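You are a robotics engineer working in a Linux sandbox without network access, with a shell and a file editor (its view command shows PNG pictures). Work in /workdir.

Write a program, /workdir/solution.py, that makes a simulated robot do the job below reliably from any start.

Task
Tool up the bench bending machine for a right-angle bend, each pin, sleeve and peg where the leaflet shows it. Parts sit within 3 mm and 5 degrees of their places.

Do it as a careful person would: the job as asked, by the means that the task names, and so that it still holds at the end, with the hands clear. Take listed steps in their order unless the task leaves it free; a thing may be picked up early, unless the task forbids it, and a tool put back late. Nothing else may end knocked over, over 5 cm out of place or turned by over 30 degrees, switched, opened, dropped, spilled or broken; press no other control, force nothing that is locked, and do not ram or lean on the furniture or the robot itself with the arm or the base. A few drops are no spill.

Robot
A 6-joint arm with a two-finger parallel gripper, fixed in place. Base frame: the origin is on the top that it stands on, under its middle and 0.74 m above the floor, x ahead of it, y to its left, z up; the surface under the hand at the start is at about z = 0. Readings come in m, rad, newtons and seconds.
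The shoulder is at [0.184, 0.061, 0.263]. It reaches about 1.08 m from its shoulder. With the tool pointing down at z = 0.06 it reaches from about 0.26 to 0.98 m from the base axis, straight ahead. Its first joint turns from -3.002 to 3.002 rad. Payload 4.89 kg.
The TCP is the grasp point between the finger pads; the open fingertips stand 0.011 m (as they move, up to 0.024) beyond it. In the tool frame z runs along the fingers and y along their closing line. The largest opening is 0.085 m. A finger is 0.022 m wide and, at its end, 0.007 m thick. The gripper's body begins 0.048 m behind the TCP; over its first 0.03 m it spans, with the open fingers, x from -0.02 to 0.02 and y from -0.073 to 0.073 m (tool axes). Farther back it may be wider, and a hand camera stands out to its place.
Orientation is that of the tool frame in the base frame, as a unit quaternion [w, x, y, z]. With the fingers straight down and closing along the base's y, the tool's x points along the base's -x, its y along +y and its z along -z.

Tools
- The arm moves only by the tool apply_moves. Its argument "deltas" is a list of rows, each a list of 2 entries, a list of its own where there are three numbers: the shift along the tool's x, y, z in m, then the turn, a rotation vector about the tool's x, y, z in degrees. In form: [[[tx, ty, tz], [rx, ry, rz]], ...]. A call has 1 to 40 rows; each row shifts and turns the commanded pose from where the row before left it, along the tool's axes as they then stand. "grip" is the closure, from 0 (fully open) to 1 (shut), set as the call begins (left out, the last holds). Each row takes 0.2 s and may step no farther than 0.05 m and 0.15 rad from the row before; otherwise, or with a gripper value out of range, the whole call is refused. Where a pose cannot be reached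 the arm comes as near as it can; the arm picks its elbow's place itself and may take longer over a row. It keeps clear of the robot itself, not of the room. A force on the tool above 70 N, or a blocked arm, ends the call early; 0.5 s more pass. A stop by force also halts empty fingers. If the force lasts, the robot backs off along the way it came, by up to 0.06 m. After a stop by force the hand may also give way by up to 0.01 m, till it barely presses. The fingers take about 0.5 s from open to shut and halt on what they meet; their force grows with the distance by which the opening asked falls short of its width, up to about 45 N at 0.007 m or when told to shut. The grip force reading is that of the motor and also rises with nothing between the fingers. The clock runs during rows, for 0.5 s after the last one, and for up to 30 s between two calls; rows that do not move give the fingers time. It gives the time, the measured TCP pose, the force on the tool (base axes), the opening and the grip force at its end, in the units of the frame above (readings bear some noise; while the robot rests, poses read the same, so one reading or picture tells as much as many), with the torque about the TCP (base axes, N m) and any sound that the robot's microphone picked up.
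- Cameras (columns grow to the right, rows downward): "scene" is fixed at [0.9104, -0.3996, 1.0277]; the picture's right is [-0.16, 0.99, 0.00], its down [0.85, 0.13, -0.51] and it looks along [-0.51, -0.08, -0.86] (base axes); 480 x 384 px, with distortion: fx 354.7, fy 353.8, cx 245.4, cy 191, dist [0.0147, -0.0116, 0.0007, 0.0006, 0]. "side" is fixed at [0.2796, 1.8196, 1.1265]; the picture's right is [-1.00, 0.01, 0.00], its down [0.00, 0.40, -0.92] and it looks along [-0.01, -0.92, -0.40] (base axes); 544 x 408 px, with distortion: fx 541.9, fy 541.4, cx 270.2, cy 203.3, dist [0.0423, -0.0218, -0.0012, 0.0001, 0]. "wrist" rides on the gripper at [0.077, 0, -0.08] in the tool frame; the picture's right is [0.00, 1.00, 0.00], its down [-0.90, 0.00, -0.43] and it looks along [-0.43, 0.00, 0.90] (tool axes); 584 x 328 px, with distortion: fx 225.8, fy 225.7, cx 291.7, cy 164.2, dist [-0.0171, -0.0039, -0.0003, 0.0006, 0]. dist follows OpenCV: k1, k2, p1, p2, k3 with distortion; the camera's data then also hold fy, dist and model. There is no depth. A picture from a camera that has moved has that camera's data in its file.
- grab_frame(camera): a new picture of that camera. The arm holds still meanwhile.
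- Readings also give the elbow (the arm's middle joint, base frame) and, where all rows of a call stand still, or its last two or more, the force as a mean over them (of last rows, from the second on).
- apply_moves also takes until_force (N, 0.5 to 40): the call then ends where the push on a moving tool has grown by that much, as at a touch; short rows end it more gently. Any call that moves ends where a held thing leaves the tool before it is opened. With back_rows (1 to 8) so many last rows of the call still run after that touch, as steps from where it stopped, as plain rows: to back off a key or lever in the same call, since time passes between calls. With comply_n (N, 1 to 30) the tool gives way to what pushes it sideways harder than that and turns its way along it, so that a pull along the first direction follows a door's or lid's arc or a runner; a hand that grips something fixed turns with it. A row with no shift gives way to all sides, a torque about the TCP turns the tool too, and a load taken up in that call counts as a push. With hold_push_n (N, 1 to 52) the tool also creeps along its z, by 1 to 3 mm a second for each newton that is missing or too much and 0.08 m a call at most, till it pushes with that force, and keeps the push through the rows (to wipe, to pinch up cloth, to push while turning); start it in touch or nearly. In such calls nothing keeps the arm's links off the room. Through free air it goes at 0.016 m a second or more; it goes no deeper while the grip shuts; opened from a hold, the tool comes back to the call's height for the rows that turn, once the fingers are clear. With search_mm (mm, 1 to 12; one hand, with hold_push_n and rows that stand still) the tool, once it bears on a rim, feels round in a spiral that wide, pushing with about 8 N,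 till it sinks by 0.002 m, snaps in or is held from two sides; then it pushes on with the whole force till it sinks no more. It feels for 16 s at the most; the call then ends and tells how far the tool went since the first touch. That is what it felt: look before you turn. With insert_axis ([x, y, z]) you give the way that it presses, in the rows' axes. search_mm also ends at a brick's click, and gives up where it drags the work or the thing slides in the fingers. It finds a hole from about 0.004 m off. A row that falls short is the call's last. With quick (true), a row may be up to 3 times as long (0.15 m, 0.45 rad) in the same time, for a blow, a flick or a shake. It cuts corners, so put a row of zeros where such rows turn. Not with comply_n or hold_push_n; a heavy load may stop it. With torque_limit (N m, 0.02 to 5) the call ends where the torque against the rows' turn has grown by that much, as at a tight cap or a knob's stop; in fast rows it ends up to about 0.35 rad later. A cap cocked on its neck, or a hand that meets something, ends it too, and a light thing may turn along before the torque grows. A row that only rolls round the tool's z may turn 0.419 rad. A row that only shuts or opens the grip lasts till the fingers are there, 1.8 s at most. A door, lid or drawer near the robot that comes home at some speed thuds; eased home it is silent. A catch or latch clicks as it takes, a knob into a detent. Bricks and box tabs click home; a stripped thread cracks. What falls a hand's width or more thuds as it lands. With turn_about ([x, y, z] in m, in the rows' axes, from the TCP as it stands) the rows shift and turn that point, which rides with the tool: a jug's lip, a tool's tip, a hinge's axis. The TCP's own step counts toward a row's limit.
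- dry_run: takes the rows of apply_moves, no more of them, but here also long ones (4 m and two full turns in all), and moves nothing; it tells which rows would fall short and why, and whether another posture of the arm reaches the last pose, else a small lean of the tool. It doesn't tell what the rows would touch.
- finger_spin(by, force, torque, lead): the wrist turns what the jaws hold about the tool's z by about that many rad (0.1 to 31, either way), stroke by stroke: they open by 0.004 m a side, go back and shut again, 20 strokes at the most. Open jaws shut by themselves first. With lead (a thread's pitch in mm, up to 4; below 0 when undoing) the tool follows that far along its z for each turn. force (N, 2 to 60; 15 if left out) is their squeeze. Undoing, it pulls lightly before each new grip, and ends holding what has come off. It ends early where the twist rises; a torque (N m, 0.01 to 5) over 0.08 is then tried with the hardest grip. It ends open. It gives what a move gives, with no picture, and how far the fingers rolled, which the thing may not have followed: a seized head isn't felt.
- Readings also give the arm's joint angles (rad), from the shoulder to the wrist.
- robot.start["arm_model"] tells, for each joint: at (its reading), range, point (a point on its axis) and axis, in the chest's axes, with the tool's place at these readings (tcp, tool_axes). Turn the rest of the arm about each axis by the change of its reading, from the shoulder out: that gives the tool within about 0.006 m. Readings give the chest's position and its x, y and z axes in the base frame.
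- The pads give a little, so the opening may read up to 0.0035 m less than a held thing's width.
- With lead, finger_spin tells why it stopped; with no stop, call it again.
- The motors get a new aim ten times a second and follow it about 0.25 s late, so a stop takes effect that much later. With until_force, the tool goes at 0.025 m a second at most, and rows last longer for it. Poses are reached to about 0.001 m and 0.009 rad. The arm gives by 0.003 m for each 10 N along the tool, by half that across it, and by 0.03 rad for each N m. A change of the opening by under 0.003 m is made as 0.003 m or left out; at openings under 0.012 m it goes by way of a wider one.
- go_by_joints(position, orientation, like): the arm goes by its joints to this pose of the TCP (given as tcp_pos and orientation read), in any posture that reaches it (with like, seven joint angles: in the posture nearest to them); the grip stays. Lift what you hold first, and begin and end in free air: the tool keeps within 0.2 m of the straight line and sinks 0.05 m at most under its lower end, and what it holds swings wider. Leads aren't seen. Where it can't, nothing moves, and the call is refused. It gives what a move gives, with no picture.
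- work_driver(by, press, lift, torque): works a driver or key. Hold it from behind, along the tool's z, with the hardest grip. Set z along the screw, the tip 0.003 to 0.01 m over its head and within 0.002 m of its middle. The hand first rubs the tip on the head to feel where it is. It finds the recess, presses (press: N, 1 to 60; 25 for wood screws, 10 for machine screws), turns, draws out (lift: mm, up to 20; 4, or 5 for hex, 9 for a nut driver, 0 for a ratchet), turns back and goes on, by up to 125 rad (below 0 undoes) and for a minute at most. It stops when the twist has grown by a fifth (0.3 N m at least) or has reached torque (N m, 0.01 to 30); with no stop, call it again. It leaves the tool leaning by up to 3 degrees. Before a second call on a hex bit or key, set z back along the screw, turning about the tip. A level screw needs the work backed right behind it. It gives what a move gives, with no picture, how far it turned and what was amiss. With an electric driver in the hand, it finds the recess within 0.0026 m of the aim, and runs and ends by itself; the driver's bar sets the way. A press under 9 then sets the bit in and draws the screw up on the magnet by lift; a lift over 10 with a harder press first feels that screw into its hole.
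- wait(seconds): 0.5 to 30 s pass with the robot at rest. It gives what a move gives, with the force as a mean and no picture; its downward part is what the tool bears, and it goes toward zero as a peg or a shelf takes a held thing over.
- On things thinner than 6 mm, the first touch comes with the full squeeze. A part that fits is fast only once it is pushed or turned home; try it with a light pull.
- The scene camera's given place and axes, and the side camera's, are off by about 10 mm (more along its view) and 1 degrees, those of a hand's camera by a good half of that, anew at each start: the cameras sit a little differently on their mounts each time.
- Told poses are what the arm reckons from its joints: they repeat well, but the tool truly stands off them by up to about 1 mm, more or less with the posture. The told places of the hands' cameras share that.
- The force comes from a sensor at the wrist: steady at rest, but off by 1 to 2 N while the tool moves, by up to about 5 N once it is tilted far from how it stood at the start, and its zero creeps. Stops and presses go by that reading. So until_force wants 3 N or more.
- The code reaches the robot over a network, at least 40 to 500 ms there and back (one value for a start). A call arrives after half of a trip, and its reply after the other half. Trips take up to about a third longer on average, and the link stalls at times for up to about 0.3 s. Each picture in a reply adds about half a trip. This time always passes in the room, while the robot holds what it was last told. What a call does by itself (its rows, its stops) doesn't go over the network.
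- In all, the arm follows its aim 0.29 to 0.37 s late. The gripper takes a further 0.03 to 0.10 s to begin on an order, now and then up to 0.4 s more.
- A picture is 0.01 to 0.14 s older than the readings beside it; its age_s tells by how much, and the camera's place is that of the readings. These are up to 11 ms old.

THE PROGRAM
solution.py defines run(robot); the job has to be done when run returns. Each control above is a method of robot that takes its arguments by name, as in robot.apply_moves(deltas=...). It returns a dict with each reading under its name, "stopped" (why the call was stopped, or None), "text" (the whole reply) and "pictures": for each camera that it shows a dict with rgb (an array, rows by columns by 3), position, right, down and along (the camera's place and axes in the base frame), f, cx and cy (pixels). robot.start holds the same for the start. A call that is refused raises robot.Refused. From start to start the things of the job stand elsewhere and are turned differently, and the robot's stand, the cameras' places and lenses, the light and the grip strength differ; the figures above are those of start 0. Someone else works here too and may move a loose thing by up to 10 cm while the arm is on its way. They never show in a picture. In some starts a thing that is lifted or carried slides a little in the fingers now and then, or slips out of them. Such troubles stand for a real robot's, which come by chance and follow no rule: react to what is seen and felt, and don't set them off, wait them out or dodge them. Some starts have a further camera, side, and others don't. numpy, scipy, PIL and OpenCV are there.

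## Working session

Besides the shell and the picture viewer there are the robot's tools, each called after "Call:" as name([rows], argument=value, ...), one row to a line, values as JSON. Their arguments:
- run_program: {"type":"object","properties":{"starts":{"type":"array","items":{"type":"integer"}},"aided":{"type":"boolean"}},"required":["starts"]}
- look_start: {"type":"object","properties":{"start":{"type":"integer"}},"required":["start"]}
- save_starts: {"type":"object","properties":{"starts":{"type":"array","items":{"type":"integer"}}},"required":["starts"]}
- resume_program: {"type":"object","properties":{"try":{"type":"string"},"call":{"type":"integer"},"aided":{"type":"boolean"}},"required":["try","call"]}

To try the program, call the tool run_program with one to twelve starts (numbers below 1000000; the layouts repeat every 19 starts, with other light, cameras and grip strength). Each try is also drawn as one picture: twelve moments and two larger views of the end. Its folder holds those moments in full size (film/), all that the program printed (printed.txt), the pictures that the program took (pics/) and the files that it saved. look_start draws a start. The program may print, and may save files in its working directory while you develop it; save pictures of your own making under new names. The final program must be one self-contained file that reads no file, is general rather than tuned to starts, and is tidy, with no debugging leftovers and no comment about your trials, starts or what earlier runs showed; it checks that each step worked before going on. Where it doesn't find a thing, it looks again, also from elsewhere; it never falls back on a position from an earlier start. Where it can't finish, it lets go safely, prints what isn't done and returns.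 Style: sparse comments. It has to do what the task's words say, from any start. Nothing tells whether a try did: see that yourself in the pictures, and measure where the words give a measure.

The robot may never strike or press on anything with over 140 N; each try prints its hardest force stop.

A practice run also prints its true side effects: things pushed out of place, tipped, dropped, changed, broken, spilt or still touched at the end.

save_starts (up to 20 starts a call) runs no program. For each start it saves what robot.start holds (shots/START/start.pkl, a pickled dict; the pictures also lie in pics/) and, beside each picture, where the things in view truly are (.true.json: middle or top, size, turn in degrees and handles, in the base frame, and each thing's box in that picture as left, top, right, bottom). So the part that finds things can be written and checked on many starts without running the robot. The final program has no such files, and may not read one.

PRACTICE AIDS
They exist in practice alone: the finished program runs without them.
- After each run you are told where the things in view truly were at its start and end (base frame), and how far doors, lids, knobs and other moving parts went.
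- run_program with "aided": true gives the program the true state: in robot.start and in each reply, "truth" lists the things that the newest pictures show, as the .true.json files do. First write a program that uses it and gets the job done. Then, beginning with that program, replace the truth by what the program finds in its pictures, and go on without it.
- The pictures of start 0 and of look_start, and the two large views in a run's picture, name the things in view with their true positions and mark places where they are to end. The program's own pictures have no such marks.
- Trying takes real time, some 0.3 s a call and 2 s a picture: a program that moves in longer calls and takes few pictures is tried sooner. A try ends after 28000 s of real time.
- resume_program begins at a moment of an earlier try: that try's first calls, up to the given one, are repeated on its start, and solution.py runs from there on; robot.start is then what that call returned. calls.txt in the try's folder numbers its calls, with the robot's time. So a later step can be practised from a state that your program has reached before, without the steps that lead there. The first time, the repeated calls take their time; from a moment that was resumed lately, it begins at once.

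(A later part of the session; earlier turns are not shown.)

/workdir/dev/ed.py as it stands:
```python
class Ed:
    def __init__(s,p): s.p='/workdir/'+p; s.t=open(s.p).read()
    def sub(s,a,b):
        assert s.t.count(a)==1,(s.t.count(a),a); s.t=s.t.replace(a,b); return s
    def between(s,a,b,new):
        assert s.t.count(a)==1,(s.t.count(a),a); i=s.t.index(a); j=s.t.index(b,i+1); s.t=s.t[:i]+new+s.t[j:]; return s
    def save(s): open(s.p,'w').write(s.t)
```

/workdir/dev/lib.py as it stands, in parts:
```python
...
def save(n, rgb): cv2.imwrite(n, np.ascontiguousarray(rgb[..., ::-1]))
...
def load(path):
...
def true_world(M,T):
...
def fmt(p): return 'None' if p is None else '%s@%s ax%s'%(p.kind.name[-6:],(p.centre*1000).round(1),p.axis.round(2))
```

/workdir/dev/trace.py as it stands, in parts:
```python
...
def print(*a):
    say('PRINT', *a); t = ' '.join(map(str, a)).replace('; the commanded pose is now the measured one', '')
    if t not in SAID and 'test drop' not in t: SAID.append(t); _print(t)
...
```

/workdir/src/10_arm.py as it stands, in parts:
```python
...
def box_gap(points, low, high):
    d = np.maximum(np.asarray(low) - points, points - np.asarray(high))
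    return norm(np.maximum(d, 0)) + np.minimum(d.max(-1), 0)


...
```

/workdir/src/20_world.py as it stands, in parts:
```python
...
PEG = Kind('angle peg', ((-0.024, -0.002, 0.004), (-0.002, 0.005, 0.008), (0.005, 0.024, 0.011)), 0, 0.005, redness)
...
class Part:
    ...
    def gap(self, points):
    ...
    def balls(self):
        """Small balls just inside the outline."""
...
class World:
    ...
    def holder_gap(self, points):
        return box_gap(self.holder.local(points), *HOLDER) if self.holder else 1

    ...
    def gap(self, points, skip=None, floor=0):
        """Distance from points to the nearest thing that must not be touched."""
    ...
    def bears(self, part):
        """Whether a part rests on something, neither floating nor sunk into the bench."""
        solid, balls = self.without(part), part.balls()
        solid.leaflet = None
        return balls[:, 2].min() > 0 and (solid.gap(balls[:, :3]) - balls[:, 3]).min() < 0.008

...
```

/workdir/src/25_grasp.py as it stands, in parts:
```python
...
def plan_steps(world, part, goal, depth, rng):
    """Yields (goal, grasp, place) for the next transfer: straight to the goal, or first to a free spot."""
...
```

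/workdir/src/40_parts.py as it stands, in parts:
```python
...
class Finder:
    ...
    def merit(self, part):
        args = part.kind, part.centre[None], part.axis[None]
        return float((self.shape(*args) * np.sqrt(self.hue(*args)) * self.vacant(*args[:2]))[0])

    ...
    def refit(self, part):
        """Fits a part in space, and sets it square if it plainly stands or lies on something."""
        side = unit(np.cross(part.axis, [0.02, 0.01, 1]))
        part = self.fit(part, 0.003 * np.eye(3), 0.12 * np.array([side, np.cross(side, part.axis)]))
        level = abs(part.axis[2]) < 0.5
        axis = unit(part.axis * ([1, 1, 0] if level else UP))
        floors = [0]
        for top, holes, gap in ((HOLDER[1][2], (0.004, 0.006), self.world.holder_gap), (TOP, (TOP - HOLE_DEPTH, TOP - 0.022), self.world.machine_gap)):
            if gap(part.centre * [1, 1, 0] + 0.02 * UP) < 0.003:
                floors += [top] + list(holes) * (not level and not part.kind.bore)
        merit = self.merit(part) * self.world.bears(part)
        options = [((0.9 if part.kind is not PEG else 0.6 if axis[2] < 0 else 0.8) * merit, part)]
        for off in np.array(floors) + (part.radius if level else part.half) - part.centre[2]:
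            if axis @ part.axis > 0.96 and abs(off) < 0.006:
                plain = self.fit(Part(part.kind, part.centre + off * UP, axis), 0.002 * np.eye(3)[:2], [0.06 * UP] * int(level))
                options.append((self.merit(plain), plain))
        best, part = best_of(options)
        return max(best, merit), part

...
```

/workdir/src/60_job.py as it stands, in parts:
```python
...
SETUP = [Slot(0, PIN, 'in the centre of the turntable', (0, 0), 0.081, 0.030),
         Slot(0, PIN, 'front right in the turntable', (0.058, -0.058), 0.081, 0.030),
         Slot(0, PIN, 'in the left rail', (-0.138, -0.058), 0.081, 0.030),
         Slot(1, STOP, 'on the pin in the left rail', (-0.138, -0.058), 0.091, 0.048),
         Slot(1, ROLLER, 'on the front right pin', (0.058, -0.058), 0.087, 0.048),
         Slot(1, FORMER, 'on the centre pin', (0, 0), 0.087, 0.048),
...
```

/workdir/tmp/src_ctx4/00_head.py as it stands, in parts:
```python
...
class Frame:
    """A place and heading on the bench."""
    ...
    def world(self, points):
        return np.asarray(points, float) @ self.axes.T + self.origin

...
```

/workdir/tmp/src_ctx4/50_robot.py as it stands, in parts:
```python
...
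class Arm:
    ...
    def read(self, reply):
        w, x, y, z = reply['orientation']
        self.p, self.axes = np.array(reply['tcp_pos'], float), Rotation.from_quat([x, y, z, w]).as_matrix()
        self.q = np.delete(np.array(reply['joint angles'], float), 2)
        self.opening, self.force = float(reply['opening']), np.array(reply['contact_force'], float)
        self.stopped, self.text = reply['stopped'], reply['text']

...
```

```bash
cd /workdir && export OMP_NUM_THREADS=1 OPENBLAS_NUM_THREADS=1 && cat > tmp/e1.py <<'E'
import sys; sys.path.insert(0,'dev')
from ed import Ed
e=Ed('src/40_parts.py')
e.sub("""        merit = self.merit(part) * self.world.bears(part)
        options = [((0.9 if part.kind is not PEG else 0.6 if axis[2] < 0 else 0.8) * merit, part)]
""","""        merit = (0.8 if part.kind.bore else 0.9) * self.merit(part) * self.world.bears(part)
        options = [((1 if part.kind is not PEG else 0.65 if axis[2] < 0 else 0.9) * merit, part)]
""")
e.save()
E
python3 tmp/e1.py; cat > dev/moved.py <<'E'
exec(open('/workdir/dev/lib.py').read())
W=pickle.load(open('tmp/worlds.pkl','rb'))
def case(n):
    rng=np.random.default_rng(n)
    while True:
        s=rng.integers(19); w=true_world(Frame(*W[s][0]),W[s][1])
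        if not w.leaflet or not w.holder or len(w.parts)!=7: continue
        k=rng.integers(7); slot=SETUP[k]; G=lambda sl: Part(sl.kind,w.machine.world([*sl.place,sl.height]))
        for sl in SETUP[:k+1]:
            old=[p for p in w.parts if p.kind is sl.kind and p.centre[2]<.06][0]; w.parts.remove(old)
            if sl is not slot: w.parts.append(G(sl))
        if w.holder_gap(old.centre*[1,1,0])<=0: continue
        for _ in range(30):
            a=rng.uniform(0,6.28); p=Part(old.kind,old.centre+rng.uniform(.05,.1)*np.array([np.cos(a),np.sin(a),0]),old.axis); b=p.balls()
            if (w.gap(b[:,:3],None,-1)-b[:,3]).min()>.008: w.parts.append(p); return s,w,p,G(slot),slot
if __name__=='__main__':
    from collections import Counter; C=Counter()
    for n in eval(sys.argv[1]):
        s,w,p,goal,slot=case(n); rng=np.random.default_rng(0); res='direct'; p0=fmt(p); c=p.centre
        for it in range(4):
            st=next(plan_steps(w,p,goal,slot.depth,rng),None)
            if not st:
                res='stuck'
                if it: break
                continue
            if st[0] is goal: break
            res='via'; w.parts.remove(p); p=st[0]; w.parts.append(p)
        C[res]+=1
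        if res=='stuck': print(n,s,p0,'plate %.0f'%(1000*box_gap(c[:2],(-0.125,-0.216),(0.151,0.132))),flush=True)
    print(sorted(C.items()))
E
timeout 560 python3 dev/moved.py "range(0,200)" > tmp/o1 & timeout 560 python3 dev/moved.py "range(200,400)" > tmp/o2; wait; cat tmp/o1 tmp/o2
```

```text
0 16 roller@[  34.6 -195.3   15. ] ax[0. 0. 1.] plate -21
16 10 sleeve@[  60.4 -206.9   19. ] ax[0. 0. 1.] plate -9
59 14 roller@[-203.5 -285.7   15. ] ax[0. 0. 1.] plate 105
109 10 sleeve@[  70.8 -160.3   19. ] ax[0. 0. 1.] plate -56
121 5 roller@[  79.  -146.9   15. ] ax[0. 0. 1.] plate -69
[('direct', 176), ('stuck', 5), ('via', 19)]
225 16 roller@[ -50.1 -205.8   15. ] ax[0. 0. 1.] plate -10
240 16 roller@[ -25.1 -209.5   15. ] ax[0. 0. 1.] plate -6
247 5 former@[-168.1 -230.6   15. ] ax[0. 0. 1.] plate 46
264 10 sleeve@[  80.5 -187.6   19. ] ax[0. 0. 1.] plate -28
269 10 sleeve@[ 115.2 -136.    19. ] ax[0. 0. 1.] plate -36
288 4 former@[ -54.  -212.8   15. ] ax[0. 0. 1.] plate -3
312 0 sleeve@[ -27.4 -185.3   19. ] ax[0. 0. 1.] plate -31
320 5 former@[-104.4 -221.7   15. ] ax[0. 0. 1.] plate 6
325 0 sleeve@[ -37.1 -188.4   19. ] ax[0. 0. 1.] plate -28
345 5 roller@[  34.8 -179.1   15. ] ax[0. 0. 1.] plate -37
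[('direct', 175), ('stuck', 10), ('via', 15)]
```

```bash
cd /workdir && ls && wc -l src/*.py && cat dev/build.sh && cat src/00_head.py src/10_arm.py
```

```text
__pycache__
dev
pics
runs
shots
solution.py
src
start0
tmp
   80 src/00_head.py
  139 src/10_arm.py
  207 src/20_world.py
  248 src/25_grasp.py
  192 src/30_camera.py
  321 src/40_parts.py
   96 src/50_robot.py
  537 src/60_job.py
 1820 total
#!/bin/bash
cd /workdir; cat src/[0-9]*.py "$@" > solution.py; python3 -m py_compile solution.py && wc -l solution.py
"""Tool up the bench bending machine for a 90 degree bend, as its leaflet shows."""
import copy
import heapq
import itertools
from collections import namedtuple
from functools import cached_property

import cv2
import numpy as np
from scipy.ndimage import map_coordinates
from scipy.optimize import least_squares
from scipy.spatial.transform import Rotation

# The machine, in its own frame: origin under the turntable, y towards the angle labels.
TOP = 0.072
HOLE_DEPTH = 0.030
HOLES = np.array(
    [(x, y, 0.0117) for x in (-0.058, 0, 0.058) for y in (-0.058, 0, 0.058)]
    + [(x, y, 0.0117) for x in (-0.138, 0.138) for y in (0.074, 0.030, -0.014, -0.058, -0.102)]
    + [(0.114 * np.cos(a), 0.114 * np.sin(a), 0.005) for a in np.radians([45, 90, 135])])

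UP = np.array([0.0, 0.0, 1.0])
DOWN = np.diag([-1.0, 1.0, -1.0])
X, Y, Z = 0, 1, 2


class Trouble(Exception):
    """A step did not work out."""


def norm(v):
    return np.sqrt(np.einsum('...i,...i', v, v))


def unit(v):
    v = np.asarray(v, float)
    return v / norm(v)[..., None]


def rot(axis, angle):
    angle = np.asarray(angle, float)
    i, j = (axis + 1) % 3, (axis + 2) % 3
    m = np.zeros(angle.shape + (3, 3))
    m[..., axis, axis] = 1
    m[..., i, i] = m[..., j, j] = np.cos(angle)
    m[..., j, i] = np.sin(angle)
    m[..., i, j] = -np.sin(angle)
    return m


def apply(m, v):
    return np.einsum('...ij,...j->...i', m, v)


def turn(rotvec):
    return cv2.Rodrigues(np.asarray(rotvec, float))[0]


def turn_between(a, b):
    return Rotation.from_matrix(a.T @ b).as_rotvec()


def tool_axes(yaw, lean=0.0, roll=0.0):
    """Fingers down and closing level; a positive lean raises the camera's side."""
    return rot(Z, yaw) @ DOWN @ rot(Y, -np.asarray(lean)) @ rot(X, roll)


class Frame:
    """A place and heading on the bench."""

    def __init__(self, x, y, yaw):
        self.origin, self.yaw, self.axes = np.array([x, y, 0.0]), yaw, rot(Z, yaw)

    def world(self, points):
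        return np.asarray(points, float) @ self.axes.T + self.origin

    def local(self, points):
        return (np.asarray(points, float) - self.origin) @ self.axes


# ---------------------------------------------------------------- the arm's geometry

AXIS = np.array([0.06, 0.0, 0.263])
UPPER, FORE, SIDE, WRIST, HAND = 0.425, 0.392, 0.134, 0.100, 0.242
LOW = np.array([-2.92, -1.6, 0.35, -1.1, -2.8, -2.98])
HIGH = np.array([2.92, 1.9, 2.74, 4.7, 2.8, 2.98])
MAST = np.array([-0.0709, -0.1679])
OPEN = 0.085


def planar(u, v, h):
    return np.stack(np.broadcast_arrays(u, v, h), -1)


def joints_of(q):
    """Elbow, wrist and the wrist link's direction, in the arm's own plane."""
    pitch = q[..., 1] + q[..., 2]
    elbow = UPPER * planar(np.sin(q[..., 1]), 0, np.cos(q[..., 1]))
    wrist = elbow + FORE * planar(np.sin(pitch), 0, np.cos(pitch))
    return elbow, wrist, pitch - q[..., 3]


def forward(q):
    _, wrist, phi = joints_of(q)
    swing = rot(Z, q[..., 0])
    axes = swing @ rot(Y, phi) @ rot(X, np.pi / 2 - q[..., 4]) @ rot(Z, -q[..., 5]) @ DOWN
    centre = wrist + planar(WRIST * np.cos(phi), SIDE, -WRIST * np.sin(phi))
    return AXIS + apply(swing, centre) + HAND * axes[..., 2], axes


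def inverse(p, axes, flip=False):
    """Elbow-up joint angles; NaN where the pose is out of range."""
    w = p - HAND * axes[..., 2] - AXIS
    with np.errstate(invalid='ignore'):
        reach = np.sqrt(w[..., 0] ** 2 + w[..., 1] ** 2 - SIDE ** 2)
        q1 = np.arctan2(w[..., 1], w[..., 0]) - np.arctan2(SIDE, reach)
        m = rot(Z, -q1) @ axes @ DOWN
        bend = np.arcsin(np.clip(-m[..., 1, 2], -1, 1))
        phi = np.arctan2(m[..., 0, 2], m[..., 2, 2])
        bend, phi = np.where(flip, np.pi - bend, bend), np.where(flip, phi + np.pi, phi)
        n = rot(X, -bend) @ rot(Y, -phi) @ m
        u, h = reach - WRIST * np.cos(phi), w[..., 2] + WRIST * np.sin(phi)
        q3 = np.arccos((u * u + h * h - UPPER ** 2 - FORE ** 2) / (2 * UPPER * FORE))
        q2 = np.arctan2(u, h) - np.arctan2(FORE * np.sin(q3), UPPER + FORE * np.cos(q3))
        q4 = (q2 + q3 - phi + 1.34) % (2 * np.pi) - 1.34
        q = np.stack([q1, q2, q3, q4, np.pi / 2 - bend, -np.arctan2(n[..., 1, 0], n[..., 0, 0])], -1)
        good = np.all((q >= LOW) & (q <= HIGH), -1) & (np.abs(np.sin(q[..., 4])) > 0.25)
    return np.where(good[..., None], q, np.nan)


def tip_reach(opening):
    return 0.0105 + 0.0571 * (np.sqrt(1 - ((opening / 2 - 0.005) / 0.0571) ** 2) - 0.754)


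def hand_balls(opening):
    """Balls (x, y, z, r) that cover the gripper and its camera, in the tool frame."""
    e, h = tip_reach(opening), opening / 2
    side = [(x, h + 0.004, e - 0.004, 0.004) for x in (-0.007, 0, 0.007)]
    side += [(x, h + 0.005, e - 0.012, 0.005) for x in (-0.006, 0.006)]
    side += [(x, h + y, e - 0.001, 0.001) for x in (-0.01, 0.01) for y in (0.001, 0.006)]
    for y, z, r in [(h + 0.007, e - 0.022, 0.007), (h + 0.008, e - 0.033, 0.008), (h + 0.017, e - 0.052, 0.014),
                    (h / 2 + 0.038, e / 2 - 0.068, 0.015), (0.057, -0.085, 0.016), (h / 2 + 0.008, -0.058, 0.014)]:
        side += [(-0.005, y, z, r), (0.005, y, z, r)]
    side += [(0, 0.02, -0.075, 0.026), (-0.042, 0.008, -0.092, 0.018), (-0.042, 0.008, -0.113, 0.018)]
    middle = [(0, 0, z, 0.041) for z in np.arange(-0.11, -0.27, -0.03)]
    middle += [(0.085, 0, -0.1, 0.028), (0.055, 0, -0.115, 0.016)]
    return np.array(side + [(x, -y, z, r) for x, y, z, r in side] + middle)


def string_of(a, b, count):
    return a[..., None, :] + (b - a)[..., None, :] * np.linspace(0, 1, count)[:, None]


ARM_RADII = np.repeat([0.052, 0.06, 0.042, 0.044, 0.044], [8, 3, 11, 4, 4])
KNUCKLE = 0.082  # room round the forearm's end, which stands out beyond the wrist


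def arm_balls(q):
    """Centres of the balls that cover upper arm, elbow, forearm and the two wrist links."""
    elbow, wrist, phi = joints_of(q)
    v, link = np.array([0, 1.0, 0]), planar(np.cos(phi), 0, -np.sin(phi))
    balls = np.concatenate([
        string_of(0 * elbow + 0.138 * v, elbow + 0.138 * v, 8),
        string_of(elbow + 0.02 * v, elbow + 0.147 * v, 3),
        string_of(elbow + 0.007 * v, wrist + 0.007 * v, 11),
        string_of(wrist - 0.013 * v, wrist + SIDE * v, 4),
        string_of(wrist + SIDE * v - 0.01 * link, wrist + SIDE * v + 0.11 * link, 4)], -2)
    return apply(rot(Z, q[..., :1]), balls) + AXIS


def body_balls(q):
    """Centres and radii of balls over all of the robot that can stand in a camera's way."""
    fixed = [string_of(np.r_[MAST, 0.11], np.r_[MAST, 1.0], 30), string_of(AXIS - 0.16 * UP, AXIS + 0.02 * UP, 5),
             AXIS + rot(Z, q[0])[:, 1] * [[0.08], [0.15]]]
    return np.vstack([arm_balls(q)] + fixed), np.r_[ARM_RADII, np.repeat([0.032, 0.072, 0.065], [30, 5, 2])]


def box_gap(points, low, high):
    d = np.maximum(np.asarray(low) - points, points - np.asarray(high))
    return norm(np.maximum(d, 0)) + np.minimum(d.max(-1), 0)


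def rod_gap(points, a, b):
    along, off = b - a, points - a
    t = np.clip(np.einsum('...i,...i', off, along) / (norm(along) ** 2 + 1e-12), 0, 1)
    return norm(off - t[..., None] * along)


def plate_gap(points):
    slab = box_gap(points, (-0.125, -0.216, 0.057), (0.151, 0.132, 0.103))
    return np.minimum(slab, np.maximum(norm(points[..., :2]) - 0.125, points[..., 2] - 0.06))


def mast_gap(q):
    """How far the two long links stay from the camera mast, seen from above."""
    elbow, wrist, _ = joints_of(q)
    mast = apply(rot(Z, -q[..., 0]), np.r_[MAST, 0] - AXIS * [1, 1, 0])
    e, f = elbow[..., 0], (wrist - elbow)[..., 0] / FORE
    gaps = [rod_gap(mast, planar(0 * e, 0.138, 0), planar(e, 0.138, 0)) - 0.0279,
            rod_gap(mast, planar(e + 0.03 * f, 0.007, 0), planar(e + 0.36 * f, 0.007, 0)) - 0.0256]
    for s, v, r in [(0, 0.155, 0.08), (-0.0171, 0.0522, 0.0781), (0.0528, 0.035, 0.0755),
                    (0.3269, 0.0293, 0.0779), (0.4035, 0.0055, 0.0402)]:
        gaps.append(norm(mast - planar(e + s * f, v, 0)) - r)
    return np.min(gaps, 0) - 0.03


def self_gap(q, arm, hand, radii):
    """Clearance, beyond what the controller insists on, between the robot's own parts."""
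    points, r = np.concatenate([arm[:, 22:], hand], 1), np.r_[ARM_RADII[22:], radii]
    v = rot(Z, q[:, :1])[..., 1]
    column = rod_gap(points, AXIS - 0.16 * UP, AXIS + 0.02 * UP) - 0.082
    shoulder = rod_gap(points, AXIS + 0.038 * v, AXIS + 0.158 * v) - 0.082
    upper = rod_gap(points, arm[:, :1], arm[:, 7:8]) - 0.068
    mast = norm(points[..., :2] - MAST) - 0.055
    near = (np.min([column, shoulder, upper, mast], 0) - r).min(1)
    fore = (rod_gap(hand, arm[:, 11:12], arm[:, 21:22]) - 0.055 - radii).min(1)
    return np.min([near, fore, mast_gap(q) - 0.005], 0)
```

```bash
cd /workdir && cat src/20_world.py src/25_grasp.py
```

```text
# ---------------------------------------------------------------- the bench and what is on it


def tint(middle, spread, glare=0):
    """A measure of likeness for pixels: their logs of red over green, blue over green and brightness, less the bench's."""
    return lambda logs, glaring: np.maximum(1 / (1 + (norm((logs - middle) / spread) / 2) ** 4), glare * glaring)


def redness(logs, _):
    return np.clip(4 * logs[..., 0] + 3.2 * np.minimum(logs[..., 1], 0) - 1.9, 0, 1)


# A kind of part: a stack of cylinders (from, to, radius) along its axis, its bore, the rounding of its ends.
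Kind = namedtuple('Kind', 'name stack bore fillet colour')
PIN = Kind('pin', ((-0.039, 0.039, 0.0098),), 0, 0.002, tint((0.15, 0.08, 0), (0.055, 0.09, 0.7), 0.7))
STOP = Kind('stop sleeve', ((-0.019, 0.019, 0.019),), 0.0115, 0.001, tint((0.17, 0.12, -0.65), (0.05, 0.06, 0.3)))
ROLLER = Kind('bright roller', ((-0.015, 0.015, 0.019),), 0.0115, 0.001, tint((0.15, 0.13, 0.3), (0.05, 0.07, 0.35), 0.7))
FORMER = Kind('large former', ((-0.015, 0.015, 0.029),), 0.0115, 0.001, tint((0.29, -0.38, 0.2), (0.07, 0.11, 0.7), 0.6))
PEG = Kind('angle peg', ((-0.024, -0.002, 0.004), (-0.002, 0.005, 0.008), (0.005, 0.024, 0.011)), 0, 0.005, redness)

# One quarter of the machine: top, roller, base and foot.
MACHINE_BOXES = [((-1, -1, 0), (0.161, 0.131, TOP)), ((-1, -1, 0), (0.188, 0.119, TOP)),
                 ((-1, -1, 0), (0.188, 0.135, 0.044)), ((0.1, 0.084, 0), (0.213, 0.114, 0.016))]
BENCH = ((-0.66, -0.39), (0.6, 0.39))
HOLDER = ((-0.052, -0.054, 0), (0.052, 0.054, 0.028))
LEAFLET = (0.21, 0.193, 0.265)
SAG = 0.02  # room under a carried part, in case it slides in the fingers


class Part:
    def __init__(self, kind, centre, axis=UP, span=None):
        self.kind, self.centre, self.axis = kind, np.array(centre, float), unit(axis)
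        self.half, self.radius = kind.stack[-1][1:]
        self.span = span or 2 * self.radius

    def gap(self, points):
        off = points - self.centre
        along = off @ self.axis
        across = np.sqrt(np.maximum(norm(off) ** 2 - along ** 2, 0))
        gaps = []
        for low, high, radius in self.kind.stack:
            a, b = np.maximum(low - along, along - high), across - radius
            gaps.append(np.hypot(np.maximum(a, 0), np.maximum(b, 0)) + np.minimum(np.maximum(a, b), 0))
        return np.min(gaps, 0)

    def balls(self):
        """Small balls just inside the outline."""
        u = unit(np.cross(self.axis, np.eye(3)[np.argmin(np.abs(self.axis))]))
        angles = np.linspace(0, 2 * np.pi, 12 if self.kind.bore else 4, endpoint=False)[:, None]
        ring, r = np.cos(angles) * u + np.sin(angles) * np.cross(self.axis, u), 0.004
        rings = [self.centre + s * self.axis + (radius - r) * ring for low, high, radius in self.kind.stack
                 for s in np.linspace(low + r, high - r, 2 + int((high - low) / 0.02))]
        return np.c_[np.vstack(rings), np.full(len(rings) * len(ring), r)]

    def upright(self):
        return abs(self.axis[2]) > 0.985

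    def moved(self, p, axes):
        return Part(self.kind, axes @ self.centre + p, axes @ self.axis)

    def seen_from(self, p, axes):
        return self.moved(-axes.T @ p, axes.T)

    def clamped(self, span):
        """The part, given in the tool frame, once the closing pads have lined it up."""
        return Part(self.kind, self.centre * [1, 0, 1], self.axis * ([0, 1, 0] if abs(self.axis[1]) > 0.7 else [1, 0, 1]), span)


class World:
    def __init__(self, machine):
        self.machine, self.holder, self.leaflet = machine, None, None
        self.parts, self.leaflet_margin = [], 0.009
        self.ceiling = LEAFLET[2]  # until the bench is surveyed, everything below counts as taken

    def without(self, part):
        other = copy.copy(self)
        other.parts = [each for each in self.parts if each is not part]
        return other

    def including(self, part):
        other = self.without(part)
        other.parts.append(part)
        return other

    def machine_gap(self, points):
        local = np.abs(self.machine.local(points))
        return np.min([box_gap(local, *box) for box in MACHINE_BOXES], 0)

    def holder_gap(self, points):
        return box_gap(self.holder.local(points), *HOLDER) if self.holder else 1

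    def leaflet_gap(self, points):
        x, y, z = np.moveaxis(self.leaflet.local(points), -1, 0)
        outside = np.stack([np.abs(x) - LEAFLET[0], np.maximum(0.5 * z - 0.866 * y, y - LEAFLET[1]), z - LEAFLET[2]], -1)
        return np.maximum(norm(np.maximum(outside, 0)) * (outside.max(-1) > 0), outside.max(-1)) - self.leaflet_margin

    def gap(self, points, skip=None, floor=0):
        """Distance from points to the nearest thing that must not be touched."""
        local = self.machine.local(points)
        gaps = np.min([points[..., 2] - floor, 0.38 - local[..., 1], local[..., 0] + 0.64], 0)
        things = [(self.machine.origin, 0.25, self.machine_gap), (np.zeros(3), 0.29, lambda at: plate_gap(at) - 0.003)]
        things += [(part.centre, 0.04, part.gap) for part in self.parts if part is not skip]
        if self.holder:
            things.append((self.holder.origin, 0.08, self.holder_gap))
        if self.leaflet:
            things.append((self.leaflet.world([0, 0.1, 0.1]), 0.29, self.leaflet_gap))
        for centre, size, gap in things:
            near = norm(points - centre) < size + 0.1
            if near.any():
                gaps[near] = np.minimum(gaps[near], gap(points[near]))
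        return gaps

    def bears(self, part):
        """Whether a part rests on something, neither floating nor sunk into the bench."""
        solid, balls = self.without(part), part.balls()
        solid.leaflet = None
        return balls[:, 2].min() > 0 and (solid.gap(balls[:, :3]) - balls[:, 3]).min() < 0.008

    def march(self, origins, rays):
        """How far each ray runs before it meets something."""
        depth, going = np.zeros(len(rays)), np.arange(len(rays))
        origins = np.broadcast_to(origins, rays.shape)
        for _ in range(45):
            gaps = self.gap(origins[going] + rays[going] * depth[going, None]) + 0.0005
            depth[going] += np.clip(gaps * 1.1, -0.01, 0.1)
            going = going[(np.abs(gaps) > 0.0004) & (depth[going] < 0.9)]
        return depth

    def height(self, spots):
        """Height of the top of whatever stands at the spots; the robot's plate only overhangs them."""
        flat = spots.reshape(-1, 3) * [1, 1, 0]
        start = np.where(plate_gap(flat + 0.08 * UP) < 0.005, 0.05, 0.15)
        return (start + 0.0005 - self.march(flat + start[:, None] * UP, 0 * flat - UP)).reshape(spots.shape[:-1])

    def clearance(self, q, opening, held=None, skip=None):
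        """For each posture, the hand's clearance; the arm is given more room."""
        q = np.atleast_2d(q)
        out, good = np.full(len(q), -1.0), ~np.isnan(q[:, 0])
        q = q[good]
        if not len(q):
            return out
        p, axes = forward(q)
        balls = hand_balls(opening)
        count = len(balls)
        if held:
            balls = np.vstack([balls, held.balls()])
        arm, hand = arm_balls(q), np.einsum('nij,kj->nki', axes, balls[:, :3]) + p[:, None]
        hand[:, count:, 2] -= SAG
        knuckle = arm[:, 21] + 0.02 * unit(arm[:, 21] - arm[:, 11])
        gaps = np.min([(self.gap(hand, skip, self.ceiling) - balls[:, 3]).min(1),
                       (self.gap(arm[:, 11:], None, self.ceiling) - ARM_RADII[11:] - 0.01).min(1),
                       self.gap(knuckle, None, self.ceiling) - KNUCKLE], 0)
        own = self_gap(q, arm, hand[:, :count], balls[:count, 3])
        out[good] = np.where(own < 0, np.minimum(gaps, own), gaps)
        return out


def between(a, b, step=0.02):
    """Postures on the straight way from a to b."""
    count = int(np.abs((b - a) * [1, 1, 0.8, 0.5, 0.4, 0.2]).sum() * 0.6 / step) + 2
    return np.linspace(a, b, count)


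def find_path(start, goal, free, rng):
    """Postures joined by free straight ways: two random trees, then shortcuts."""
    def clear(a, b):
        return free(between(a, b)).all()

    if clear(start, goal):
        return [start, goal]
    trees = [[(start, None)], [(goal, None)]]
    low, high = np.minimum(start, goal), np.maximum(start, goal)
    for attempt in range(600):
        spread = min(0.25 + attempt / 150, 1.2)
        aim = np.clip(rng.uniform(low - spread, high + spread), LOW, HIGH)
        ends = []
        for tree in trees[::1 - 2 * (attempt % 2)]:
            nearest = int(np.argmin(norm((np.array([node for node, _ in tree]) - aim) * [1, 1, 1, 0.6, 0.6, 0.3])))
            way = between(tree[nearest][0], aim)
            reached = np.argmin(np.r_[free(way), False])
            whole = reached == len(way)
            if not whole and reached < 4:
                break
            aim = way[-1 if whole else reached - 2]
            tree.append((aim, nearest))
            ends.append(whole)
        if len(ends) == 2 and ends[1]:
            break
    else:
        return None
    halves = []
    for tree in trees:
        half, index = [], len(tree) - 1
        while index is not None:
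            node, index = tree[index]
            half.append(node)
        halves.append(half)
    path = halves[0][::-1] + halves[1][1:]
    for _ in range(40):
        i, j = sorted(rng.choice(len(path) - 1, 2, replace=False)) if len(path) > 2 else (0, 0)
        a, b = (path[k] + rng.choice([0, rng.random(), 1]) * (path[k + 1] - path[k]) for k in (i, j))
        if i < j and clear(a, b):
            path = path[:i + 1] + [a, b] + path[j + 1:]
            path = [node for k, node in enumerate(path) if k == 0 or norm(node - path[k - 1]) > 1e-9]
    return path


# ---------------------------------------------------------------- grasps

# way: tool poses from free air to the grasp or place; entry: the posture at its beginning.
Grasp = namedtuple('Grasp', 'cost way entry width held')
Place = namedtuple('Place', 'cost way entry width short')
PAD_WIDTH, PAD_LENGTH = 0.022, 0.0375
HEADROOM = 0.09
TIP_ROOM = 0.009 * UP  # heights are well known, so fingertips may come close to what lies under them


def purchase(held):
    """Length of the line along which the pads bear on a part, given in the tool frame."""
    low, high, radius = held.kind.stack[-1]
    line = held.centre + np.arange(low + 0.001, high - 0.0009, 0.001)[:, None] * held.axis
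    behind = tip_reach(2 * radius) - line[:, 2]
    return 0.001 * np.sum((np.abs(line[:, 0]) < PAD_WIDTH / 2) & (behind > 0) & (behind < PAD_LENGTH))


def lowest(p, axes, opening, held=None):
    balls = np.vstack([hand_balls(opening)] + ([held.balls()] if held else []))
    return p[..., 2] + (axes[..., 2, :] @ balls[:, :3].T - balls[:, 3]).min(-1)


def way_clearance(world, ways, axes, flip, opening, skip=None):
    """Least clearance along each of the polylines, which the tool follows without turning."""
    line = np.concatenate([string_of(ways[:, k], ways[:, k + 1], int(norm(ways[:, k] - ways[:, k + 1]).max(initial=0) / 0.012) + 2)
                           for k in range(ways.shape[1] - 1)], 1)
    q = inverse(line, np.broadcast_to(axes[:, None], line.shape + (3,)), np.reshape(flip, (-1, 1)))
    smooth = np.abs(np.diff(q, axis=1)).max((1, 2)) < 0.3
    room = np.full(len(ways), -1.0)
    room[smooth] = world.clearance(q[smooth].reshape(-1, 6), opening, skip=skip).reshape(-1, line.shape[1]).min(1)
    return room


def comes_free(world, part, shifts):
    """Whether the part, shifted from shifts[:, 1] on to shifts[:, 0], runs into nothing."""
    balls = part.balls()
    gaps = (world.gap(string_of(shifts[:, 1], shifts[:, 0], 12)[:, :, None] + balls[:, :3], part) - balls[:, 3]).min(-1)
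    return gaps.min(1) > np.minimum(gaps[:, 0] - 0.0005, 0.001)


def strain(q):
    """Cost of awkward postures."""
    near_limit = 0.15 * np.maximum(np.abs(q[..., 5]) - 2, 0) + 0.5 * np.maximum(0.6 - np.abs(np.sin(q[..., 4])), 0)
    return near_limit + 0.3 * np.maximum(0.9 - q[..., 2], 0) + 0.5 * (q[..., 4] < 0)


def shortfall(clearance):
    return 1.5 * np.clip(1 - clearance / 0.012, 0, 1) ** 2


def holds(part, axes):
    """A few distinct ways for the part to lie between the pads: (cost, part in the tool frame)."""
    low, high, radius = part.kind.stack[-1]
    axis = axes.T @ part.axis
    across, hand = np.cross(axis, [0, 1, 0]), hand_balls(2 * radius)
    hand = hand[hand[:, 2] < -0.04]
    ranked = []
    for along, off in itertools.product(np.arange(high + 0.018, max(low, high - 0.05) - 0.012, -0.003), np.arange(-0.018, 0.019, 0.002)):
        held = Part(part.kind, [0, 0, 0.007] - along * axis - off * across, axis)
        bearing = purchase(held)
        if bearing > 0.0085:
            cost = 2.5 * max(1 - bearing / min(high - low - 0.001, 0.03), 0) ** 2 + 25 * abs(off) + 2 * (high - along)
            ranked.append((cost, along, off, held))
    floor, chosen = lowest(np.zeros(3), axes, 2 * radius), []
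    for cost, along, off, held in sorted(ranked, key=lambda hold: hold[0]):
        if (floor + (part.centre - axes @ held.centre)[2] > 0.002 and len(chosen) < 8
                and all(norm(held.centre - other.centre) > 0.0045 for _, other in chosen)
                and (held.gap(hand[:, :3]) - hand[:, 3]).min() > 0.004):
            chosen.append((cost, held))
    return chosen


def grasps(world, part, price, lift):
    """Yields ways to take a part, best first; price is that of the part's axis in the tool frame."""
    if part.upright():
        headings = [np.radians(np.arange(0, 360, 7.5))]
    else:
        headings = np.arctan2(part.axis[1], part.axis[0]) + np.array([[0], [np.pi]])
    options = []
    for yaws, lean in itertools.product(headings, np.radians(np.arange(-60, 68, 7.5))):
        axes = tool_axes(yaws[0], lean)
        extra = price(axes.T @ part.axis) + 0.5 * abs(lean)
        if np.isfinite(extra):
            options += [(cost + extra, yaw, lean, flip, held)
                        for cost, held in holds(part, axes) for yaw in yaws for flip in (False, True)]
    if not options:
        return
    cost, yaw, lean, flip, held = map(np.array, zip(*options))
    axes, shut = tool_axes(yaw, lean), 2 * part.radius
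    p = part.centre - apply(axes, np.array([h.centre for h in held]))
    cost = cost + strain(inverse(p, axes, flip))
    order, found = np.argsort(cost)[:np.isfinite(cost).sum()], []
    while len(order) or found:
        if found and (not len(order) or found[0].cost < cost[order[0]]):
            yield found.pop(0)
            continue
        chunk, order = order[:120], order[120:]
        chunk = chunk[world.clearance(inverse(p[chunk], axes[chunk], flip[chunk]), shut, skip=part) > 0.001]
        for spare, extra in ((0.024, 0), (0.012, 0.25)):
            width = min(shut + spare, OPEN)
            k = chunk[world.clearance(inverse(p[chunk], axes[chunk], flip[chunk]), width, skip=part) > 0.0015]
            for penalty, share, slant in ((0, 1, 0), (0.05, 1, 1), (0.1, 1, 0.5), (0.4, 0.5, 0), (0.45, 0.5, 1), (0.5, 0.5, 0.5)):
                raised, back = p[k] + lift * UP, unit((1 - slant) * UP - slant * axes[k, :, 2])
                rise = share * np.maximum(HEADROOM - lowest(raised, axes[k], width), 0.04) / np.maximum(back[:, 2], 0.6)
                ways = np.stack([raised + back * rise[:, None], raised, p[k]], 1)
                good = (way_clearance(world, ways, axes[k], flip[k], width, part) > 0.0015) & comes_free(world, part, ways - p[k, None])
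                ways, done, k = ways[good], k[good], k[~good]
                tight = shortfall(way_clearance(world, ways[:, ::2] + TIP_ROOM, axes[done], flip[done], width, part))
                found += [Grasp(cost[i] + extra + penalty + more, [(point, axes[i]) for point in way],
                                inverse(way[0], axes[i], flip[i]), width, held[i]) for i, way, more in zip(done, ways, tight)]
        found.sort(key=lambda grasp: grasp.cost)


def pinches(world, part, rng):
    """Yields grasps for a part in a tight place: any bit of it, by its sides or its ends, roomiest first."""
    grips = [(2 * radius, (low + high) / 2, (high - low) / 2 - 0.003, 0) for low, high, radius in part.kind.stack]
    grips += [(2 * part.half, 0, part.kind.stack[0][2] - 0.003, 1)] * int(abs(part.axis[2]) < 0.4)
    world = world.including(part)
    world.leaflet_margin = 0.002
    heading, found = np.arctan2(part.axis[1], part.axis[0]), []
    for (shut, middle, extent, endwise), spare, side, flip in itertools.product(grips, (0.007, 0.016), (0, np.pi), (False, True)):
        width, x = min(shut + spare, OPEN), rng.uniform(-1, 1, (400, 8))
        for spread in (0.3, 0.2, 0.15, 0.1, 0.05, 0):
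            skew, lean, roll, along, around, forth, aside, deep = x.T
            axes = tool_axes(heading + side + endwise * np.pi / 2 + skew * (1.6 if part.upright() else 0.3), 1.45 * lean, 0.3 * roll)
            spoke = np.cos(2 * around)[:, None] * rot(Z, heading)[:, 1] + np.sin(2 * around)[:, None] * UP if endwise else part.axis
            on_pad = planar(0.009 * forth, aside * (spare / 2 - 0.002), tip_reach(shut) - 0.0075 - 0.0045 * deep)
            p = part.centre + (middle + extent * along)[:, None] * spoke - apply(axes, on_pad)
            q = inverse(p, axes, flip)
            room = np.minimum(world.clearance(q, width), world.clearance(q, shut, skip=part))
            cost = np.nan_to_num(0.3 * strain(q)) + 0.2 * (roll ** 2 + skew ** 2 - deep) - 500 * np.minimum(room, 0.003)
            x = np.clip(np.repeat(x[np.argsort(cost)[:10]], 10, 0) + rng.normal(0, spread, (100, 8)), -1, 1)
            found += [(cost[k], p[k], axes[k], flip, width, shut) for k in np.argsort(cost)[:1] if room[k] > 0.0008]
    for cost, p, axes, flip, width, shut in sorted(found, key=lambda pinch: pinch[0]):
        pulls = p + 0.001 * UP - unit(axes[:, 2] * [1, 1, 0]) * [[0], [0.03], [0.06], [0.09]]
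        ways = np.array([(pulled + length * back, pulled, p)
                         for length in (0.09, 0.05) for pulled in pulls for back in unit(string_of(-axes[:, 2], UP, 3))])
        ways = ways[comes_free(world, part, ways - p) & comes_free(world, part, ways[:, 1:] - p - 0.001 * UP * [[1], [0]])]
        for way in ways[way_clearance(world, ways, np.tile(axes, (len(ways), 1, 1)), flip, width) > 0.0005][:1]:
            yield Grasp(cost, [(point, axes) for point in way], inverse(way[0], axes, flip), width, part.seen_from(p, axes).clamped(shut))


def places(world, held, goal, depth, near, slack=0.006):
    """Ways to set a held part down as goal, turned any way about the vertical; best first."""
    across = unit(np.cross(held.axis, [1, 0, 0] if abs(held.axis[1]) > 0.7 else [0, 1, 0]))
    own = np.c_[across, np.cross(held.axis, across), held.axis]
    spins = rot(Z, np.radians(np.arange(0, 360, 10)))
    if goal.upright():
        axes = spins @ np.diag([1, 1, 1] if goal.axis[2] > 0 else [1, -1, -1]) @ own.T
    else:
        axes = np.vstack([spins @ rot(Y, np.pi / 2) @ rot(Z, spin) for spin in (0, np.pi)]) @ own.T
    shut, flip = held.span, near[4] < 0
    width = min(shut + 0.014, OPEN)
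    p = goal.centre - axes @ held.centre
    short = np.maximum((TOP if depth else 0) + 0.0015 - lowest(p, axes, shut), 0)
    ways = p[:, None] + planar(depth + 0.04, depth + 0.008, short)[..., None] * UP
    room = np.minimum(way_clearance(world, ways[:, ::2], axes, flip, width), world.clearance(inverse(ways[:, 2], axes, flip), shut))
    entries = inverse(ways[:, 0], axes, flip)
    cost = strain(entries) + 0.1 * norm(entries - near) + 150 * short
    cost += shortfall(world.clearance(inverse(ways[:, 2] + TIP_ROOM, axes, flip), width))
    return [Place(cost[k], [(point, axes[k]) for point in ways[k]], entries[k], width, short[k])
            for k in np.argsort(cost) if room[k] > 0.0003 and short[k] < slack]


def plan_transfer(world, part, goal, depth):
    """Yields pairs of grasp and place that bring a part to its goal."""
    def price(axis):
        lean = np.arctan2(axis[0], -axis[2])
        if goal.axis[2] < -0.7:
            lean = np.arctan2(-axis[0], axis[2])
        elif goal.axis[2] < 0.7:
            lean = -abs(abs(lean) - np.pi / 2)
        return 0.4 * abs(lean) + 0.5 * lean ** 2 if -0.95 < lean < 1.2 else np.inf

    rest = world.without(part)
    foot = part.centre - part.half * part.axis * np.sign(part.axis[2])
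    lift = 0.006 + np.clip(rest.height(foot) - foot[2], 0, 0.05) * (abs(part.axis[2]) > 0.9)
    twins = [Part(part.kind, part.centre, end * part.axis) for end in ((1,) if part.kind is PEG else (1, -1))]
    streams = [grasps(rest.including(twin), twin, price, lift) for twin in twins]
    known, pairs = {}, []
    for grasp in heapq.merge(*streams, key=lambda grasp: grasp.cost):
        while pairs and pairs[0][0] < grasp.cost + 0.3:
            yield pairs.pop(0)
        key = id(grasp.held), grasp.entry[4] < 0
        if known.get(key, True):
            known[key] = options = places(rest, grasp.held, goal, depth, grasp.entry)
            pairs += [(grasp.cost + place.cost, grasp, place) for place in options[:1]]
            pairs.sort(key=lambda pair: pair[0])
    yield from pairs


def free_spots(world, part):
    """Places on the bench with room all round, nearest and roomiest first."""
    (x0, y0), (x1, y1) = BENCH
    spots = world.machine.world(planar(np.arange(x0 + 0.14, x1 - 0.1, 0.02), np.arange(y0 + 0.13, y1 - 0.1, 0.02)[:, None], 0.012).reshape(-1, 3))
    worth = np.minimum(world.gap(spots, part, -1), 0.1) - 0.08 * norm(spots - part.centre)
    worth -= 0.2 * np.maximum(abs(norm(spots - AXIS) - 0.62) - 0.1, 0)
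    for _ in range(4):
        best = spots[np.argmax(worth)]
        yield best * [1, 1, 0]
        worth[norm(spots - best) < 0.07] = -1


def stances(part):
    """Ways to park a part on the bench: its axis and the height of its middle."""
    standing, lying, inverted = (UP, part.half), ((1, 0, 0), part.radius), (-UP, part.half)
    return [lying, inverted] if part.kind is PEG else [standing, lying]


def plan_steps(world, part, goal, depth, rng):
    """Yields (goal, grasp, place) for the next transfer: straight to the goal, or first to a free spot."""
    def detours(grasp, stop):
        tried = []
        for place in places(rest, grasp.held, stop, 0, grasp.entry):
            left = grasp.held.moved(place.way[-1][0] - place.short * UP, place.way[-1][1])
            if all(left.axis @ other < 0.4 for other in tried):
                tried.append(left.axis)
                onward = next(plan_transfer(rest.including(left), left, goal, depth), (np.inf,))[0]
                if onward < 2.1 or left.axis[2] < -0.7:
                    yield left, grasp, place
                elif np.isfinite(onward):
                    fallback.append((onward + 2, left, grasp, place))

    def second_best():
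        fallback.sort(key=lambda step: step[0])
        while fallback:
            yield fallback.pop(0)[1:]

    rest, fallback = world.without(part), []
    for cost, grasp, place in itertools.islice(plan_transfer(world, part, goal, depth), 6):
        if cost < 3.5:
            yield goal, grasp, place
        else:
            fallback.append((cost, goal, grasp, place))
    stops = [Part(part.kind, spot + height * UP, axis) for axis, height in stances(part)
             if axis[2] > -0.7 or part.axis[2] < -0.7 for spot in free_spots(world, part)]
    for stop in stops:
        for _, grasp, _ in itertools.islice(plan_transfer(world, part, stop, 0), 1):
            yield from detours(grasp, stop)
    yield from second_best()
    for grasp in itertools.islice(pinches(world, part, rng), 4):
        for stop in stops:
            if stop.upright() == part.upright():
                yield from itertools.islice(detours(grasp, stop), 1)
        yield from second_best()
```

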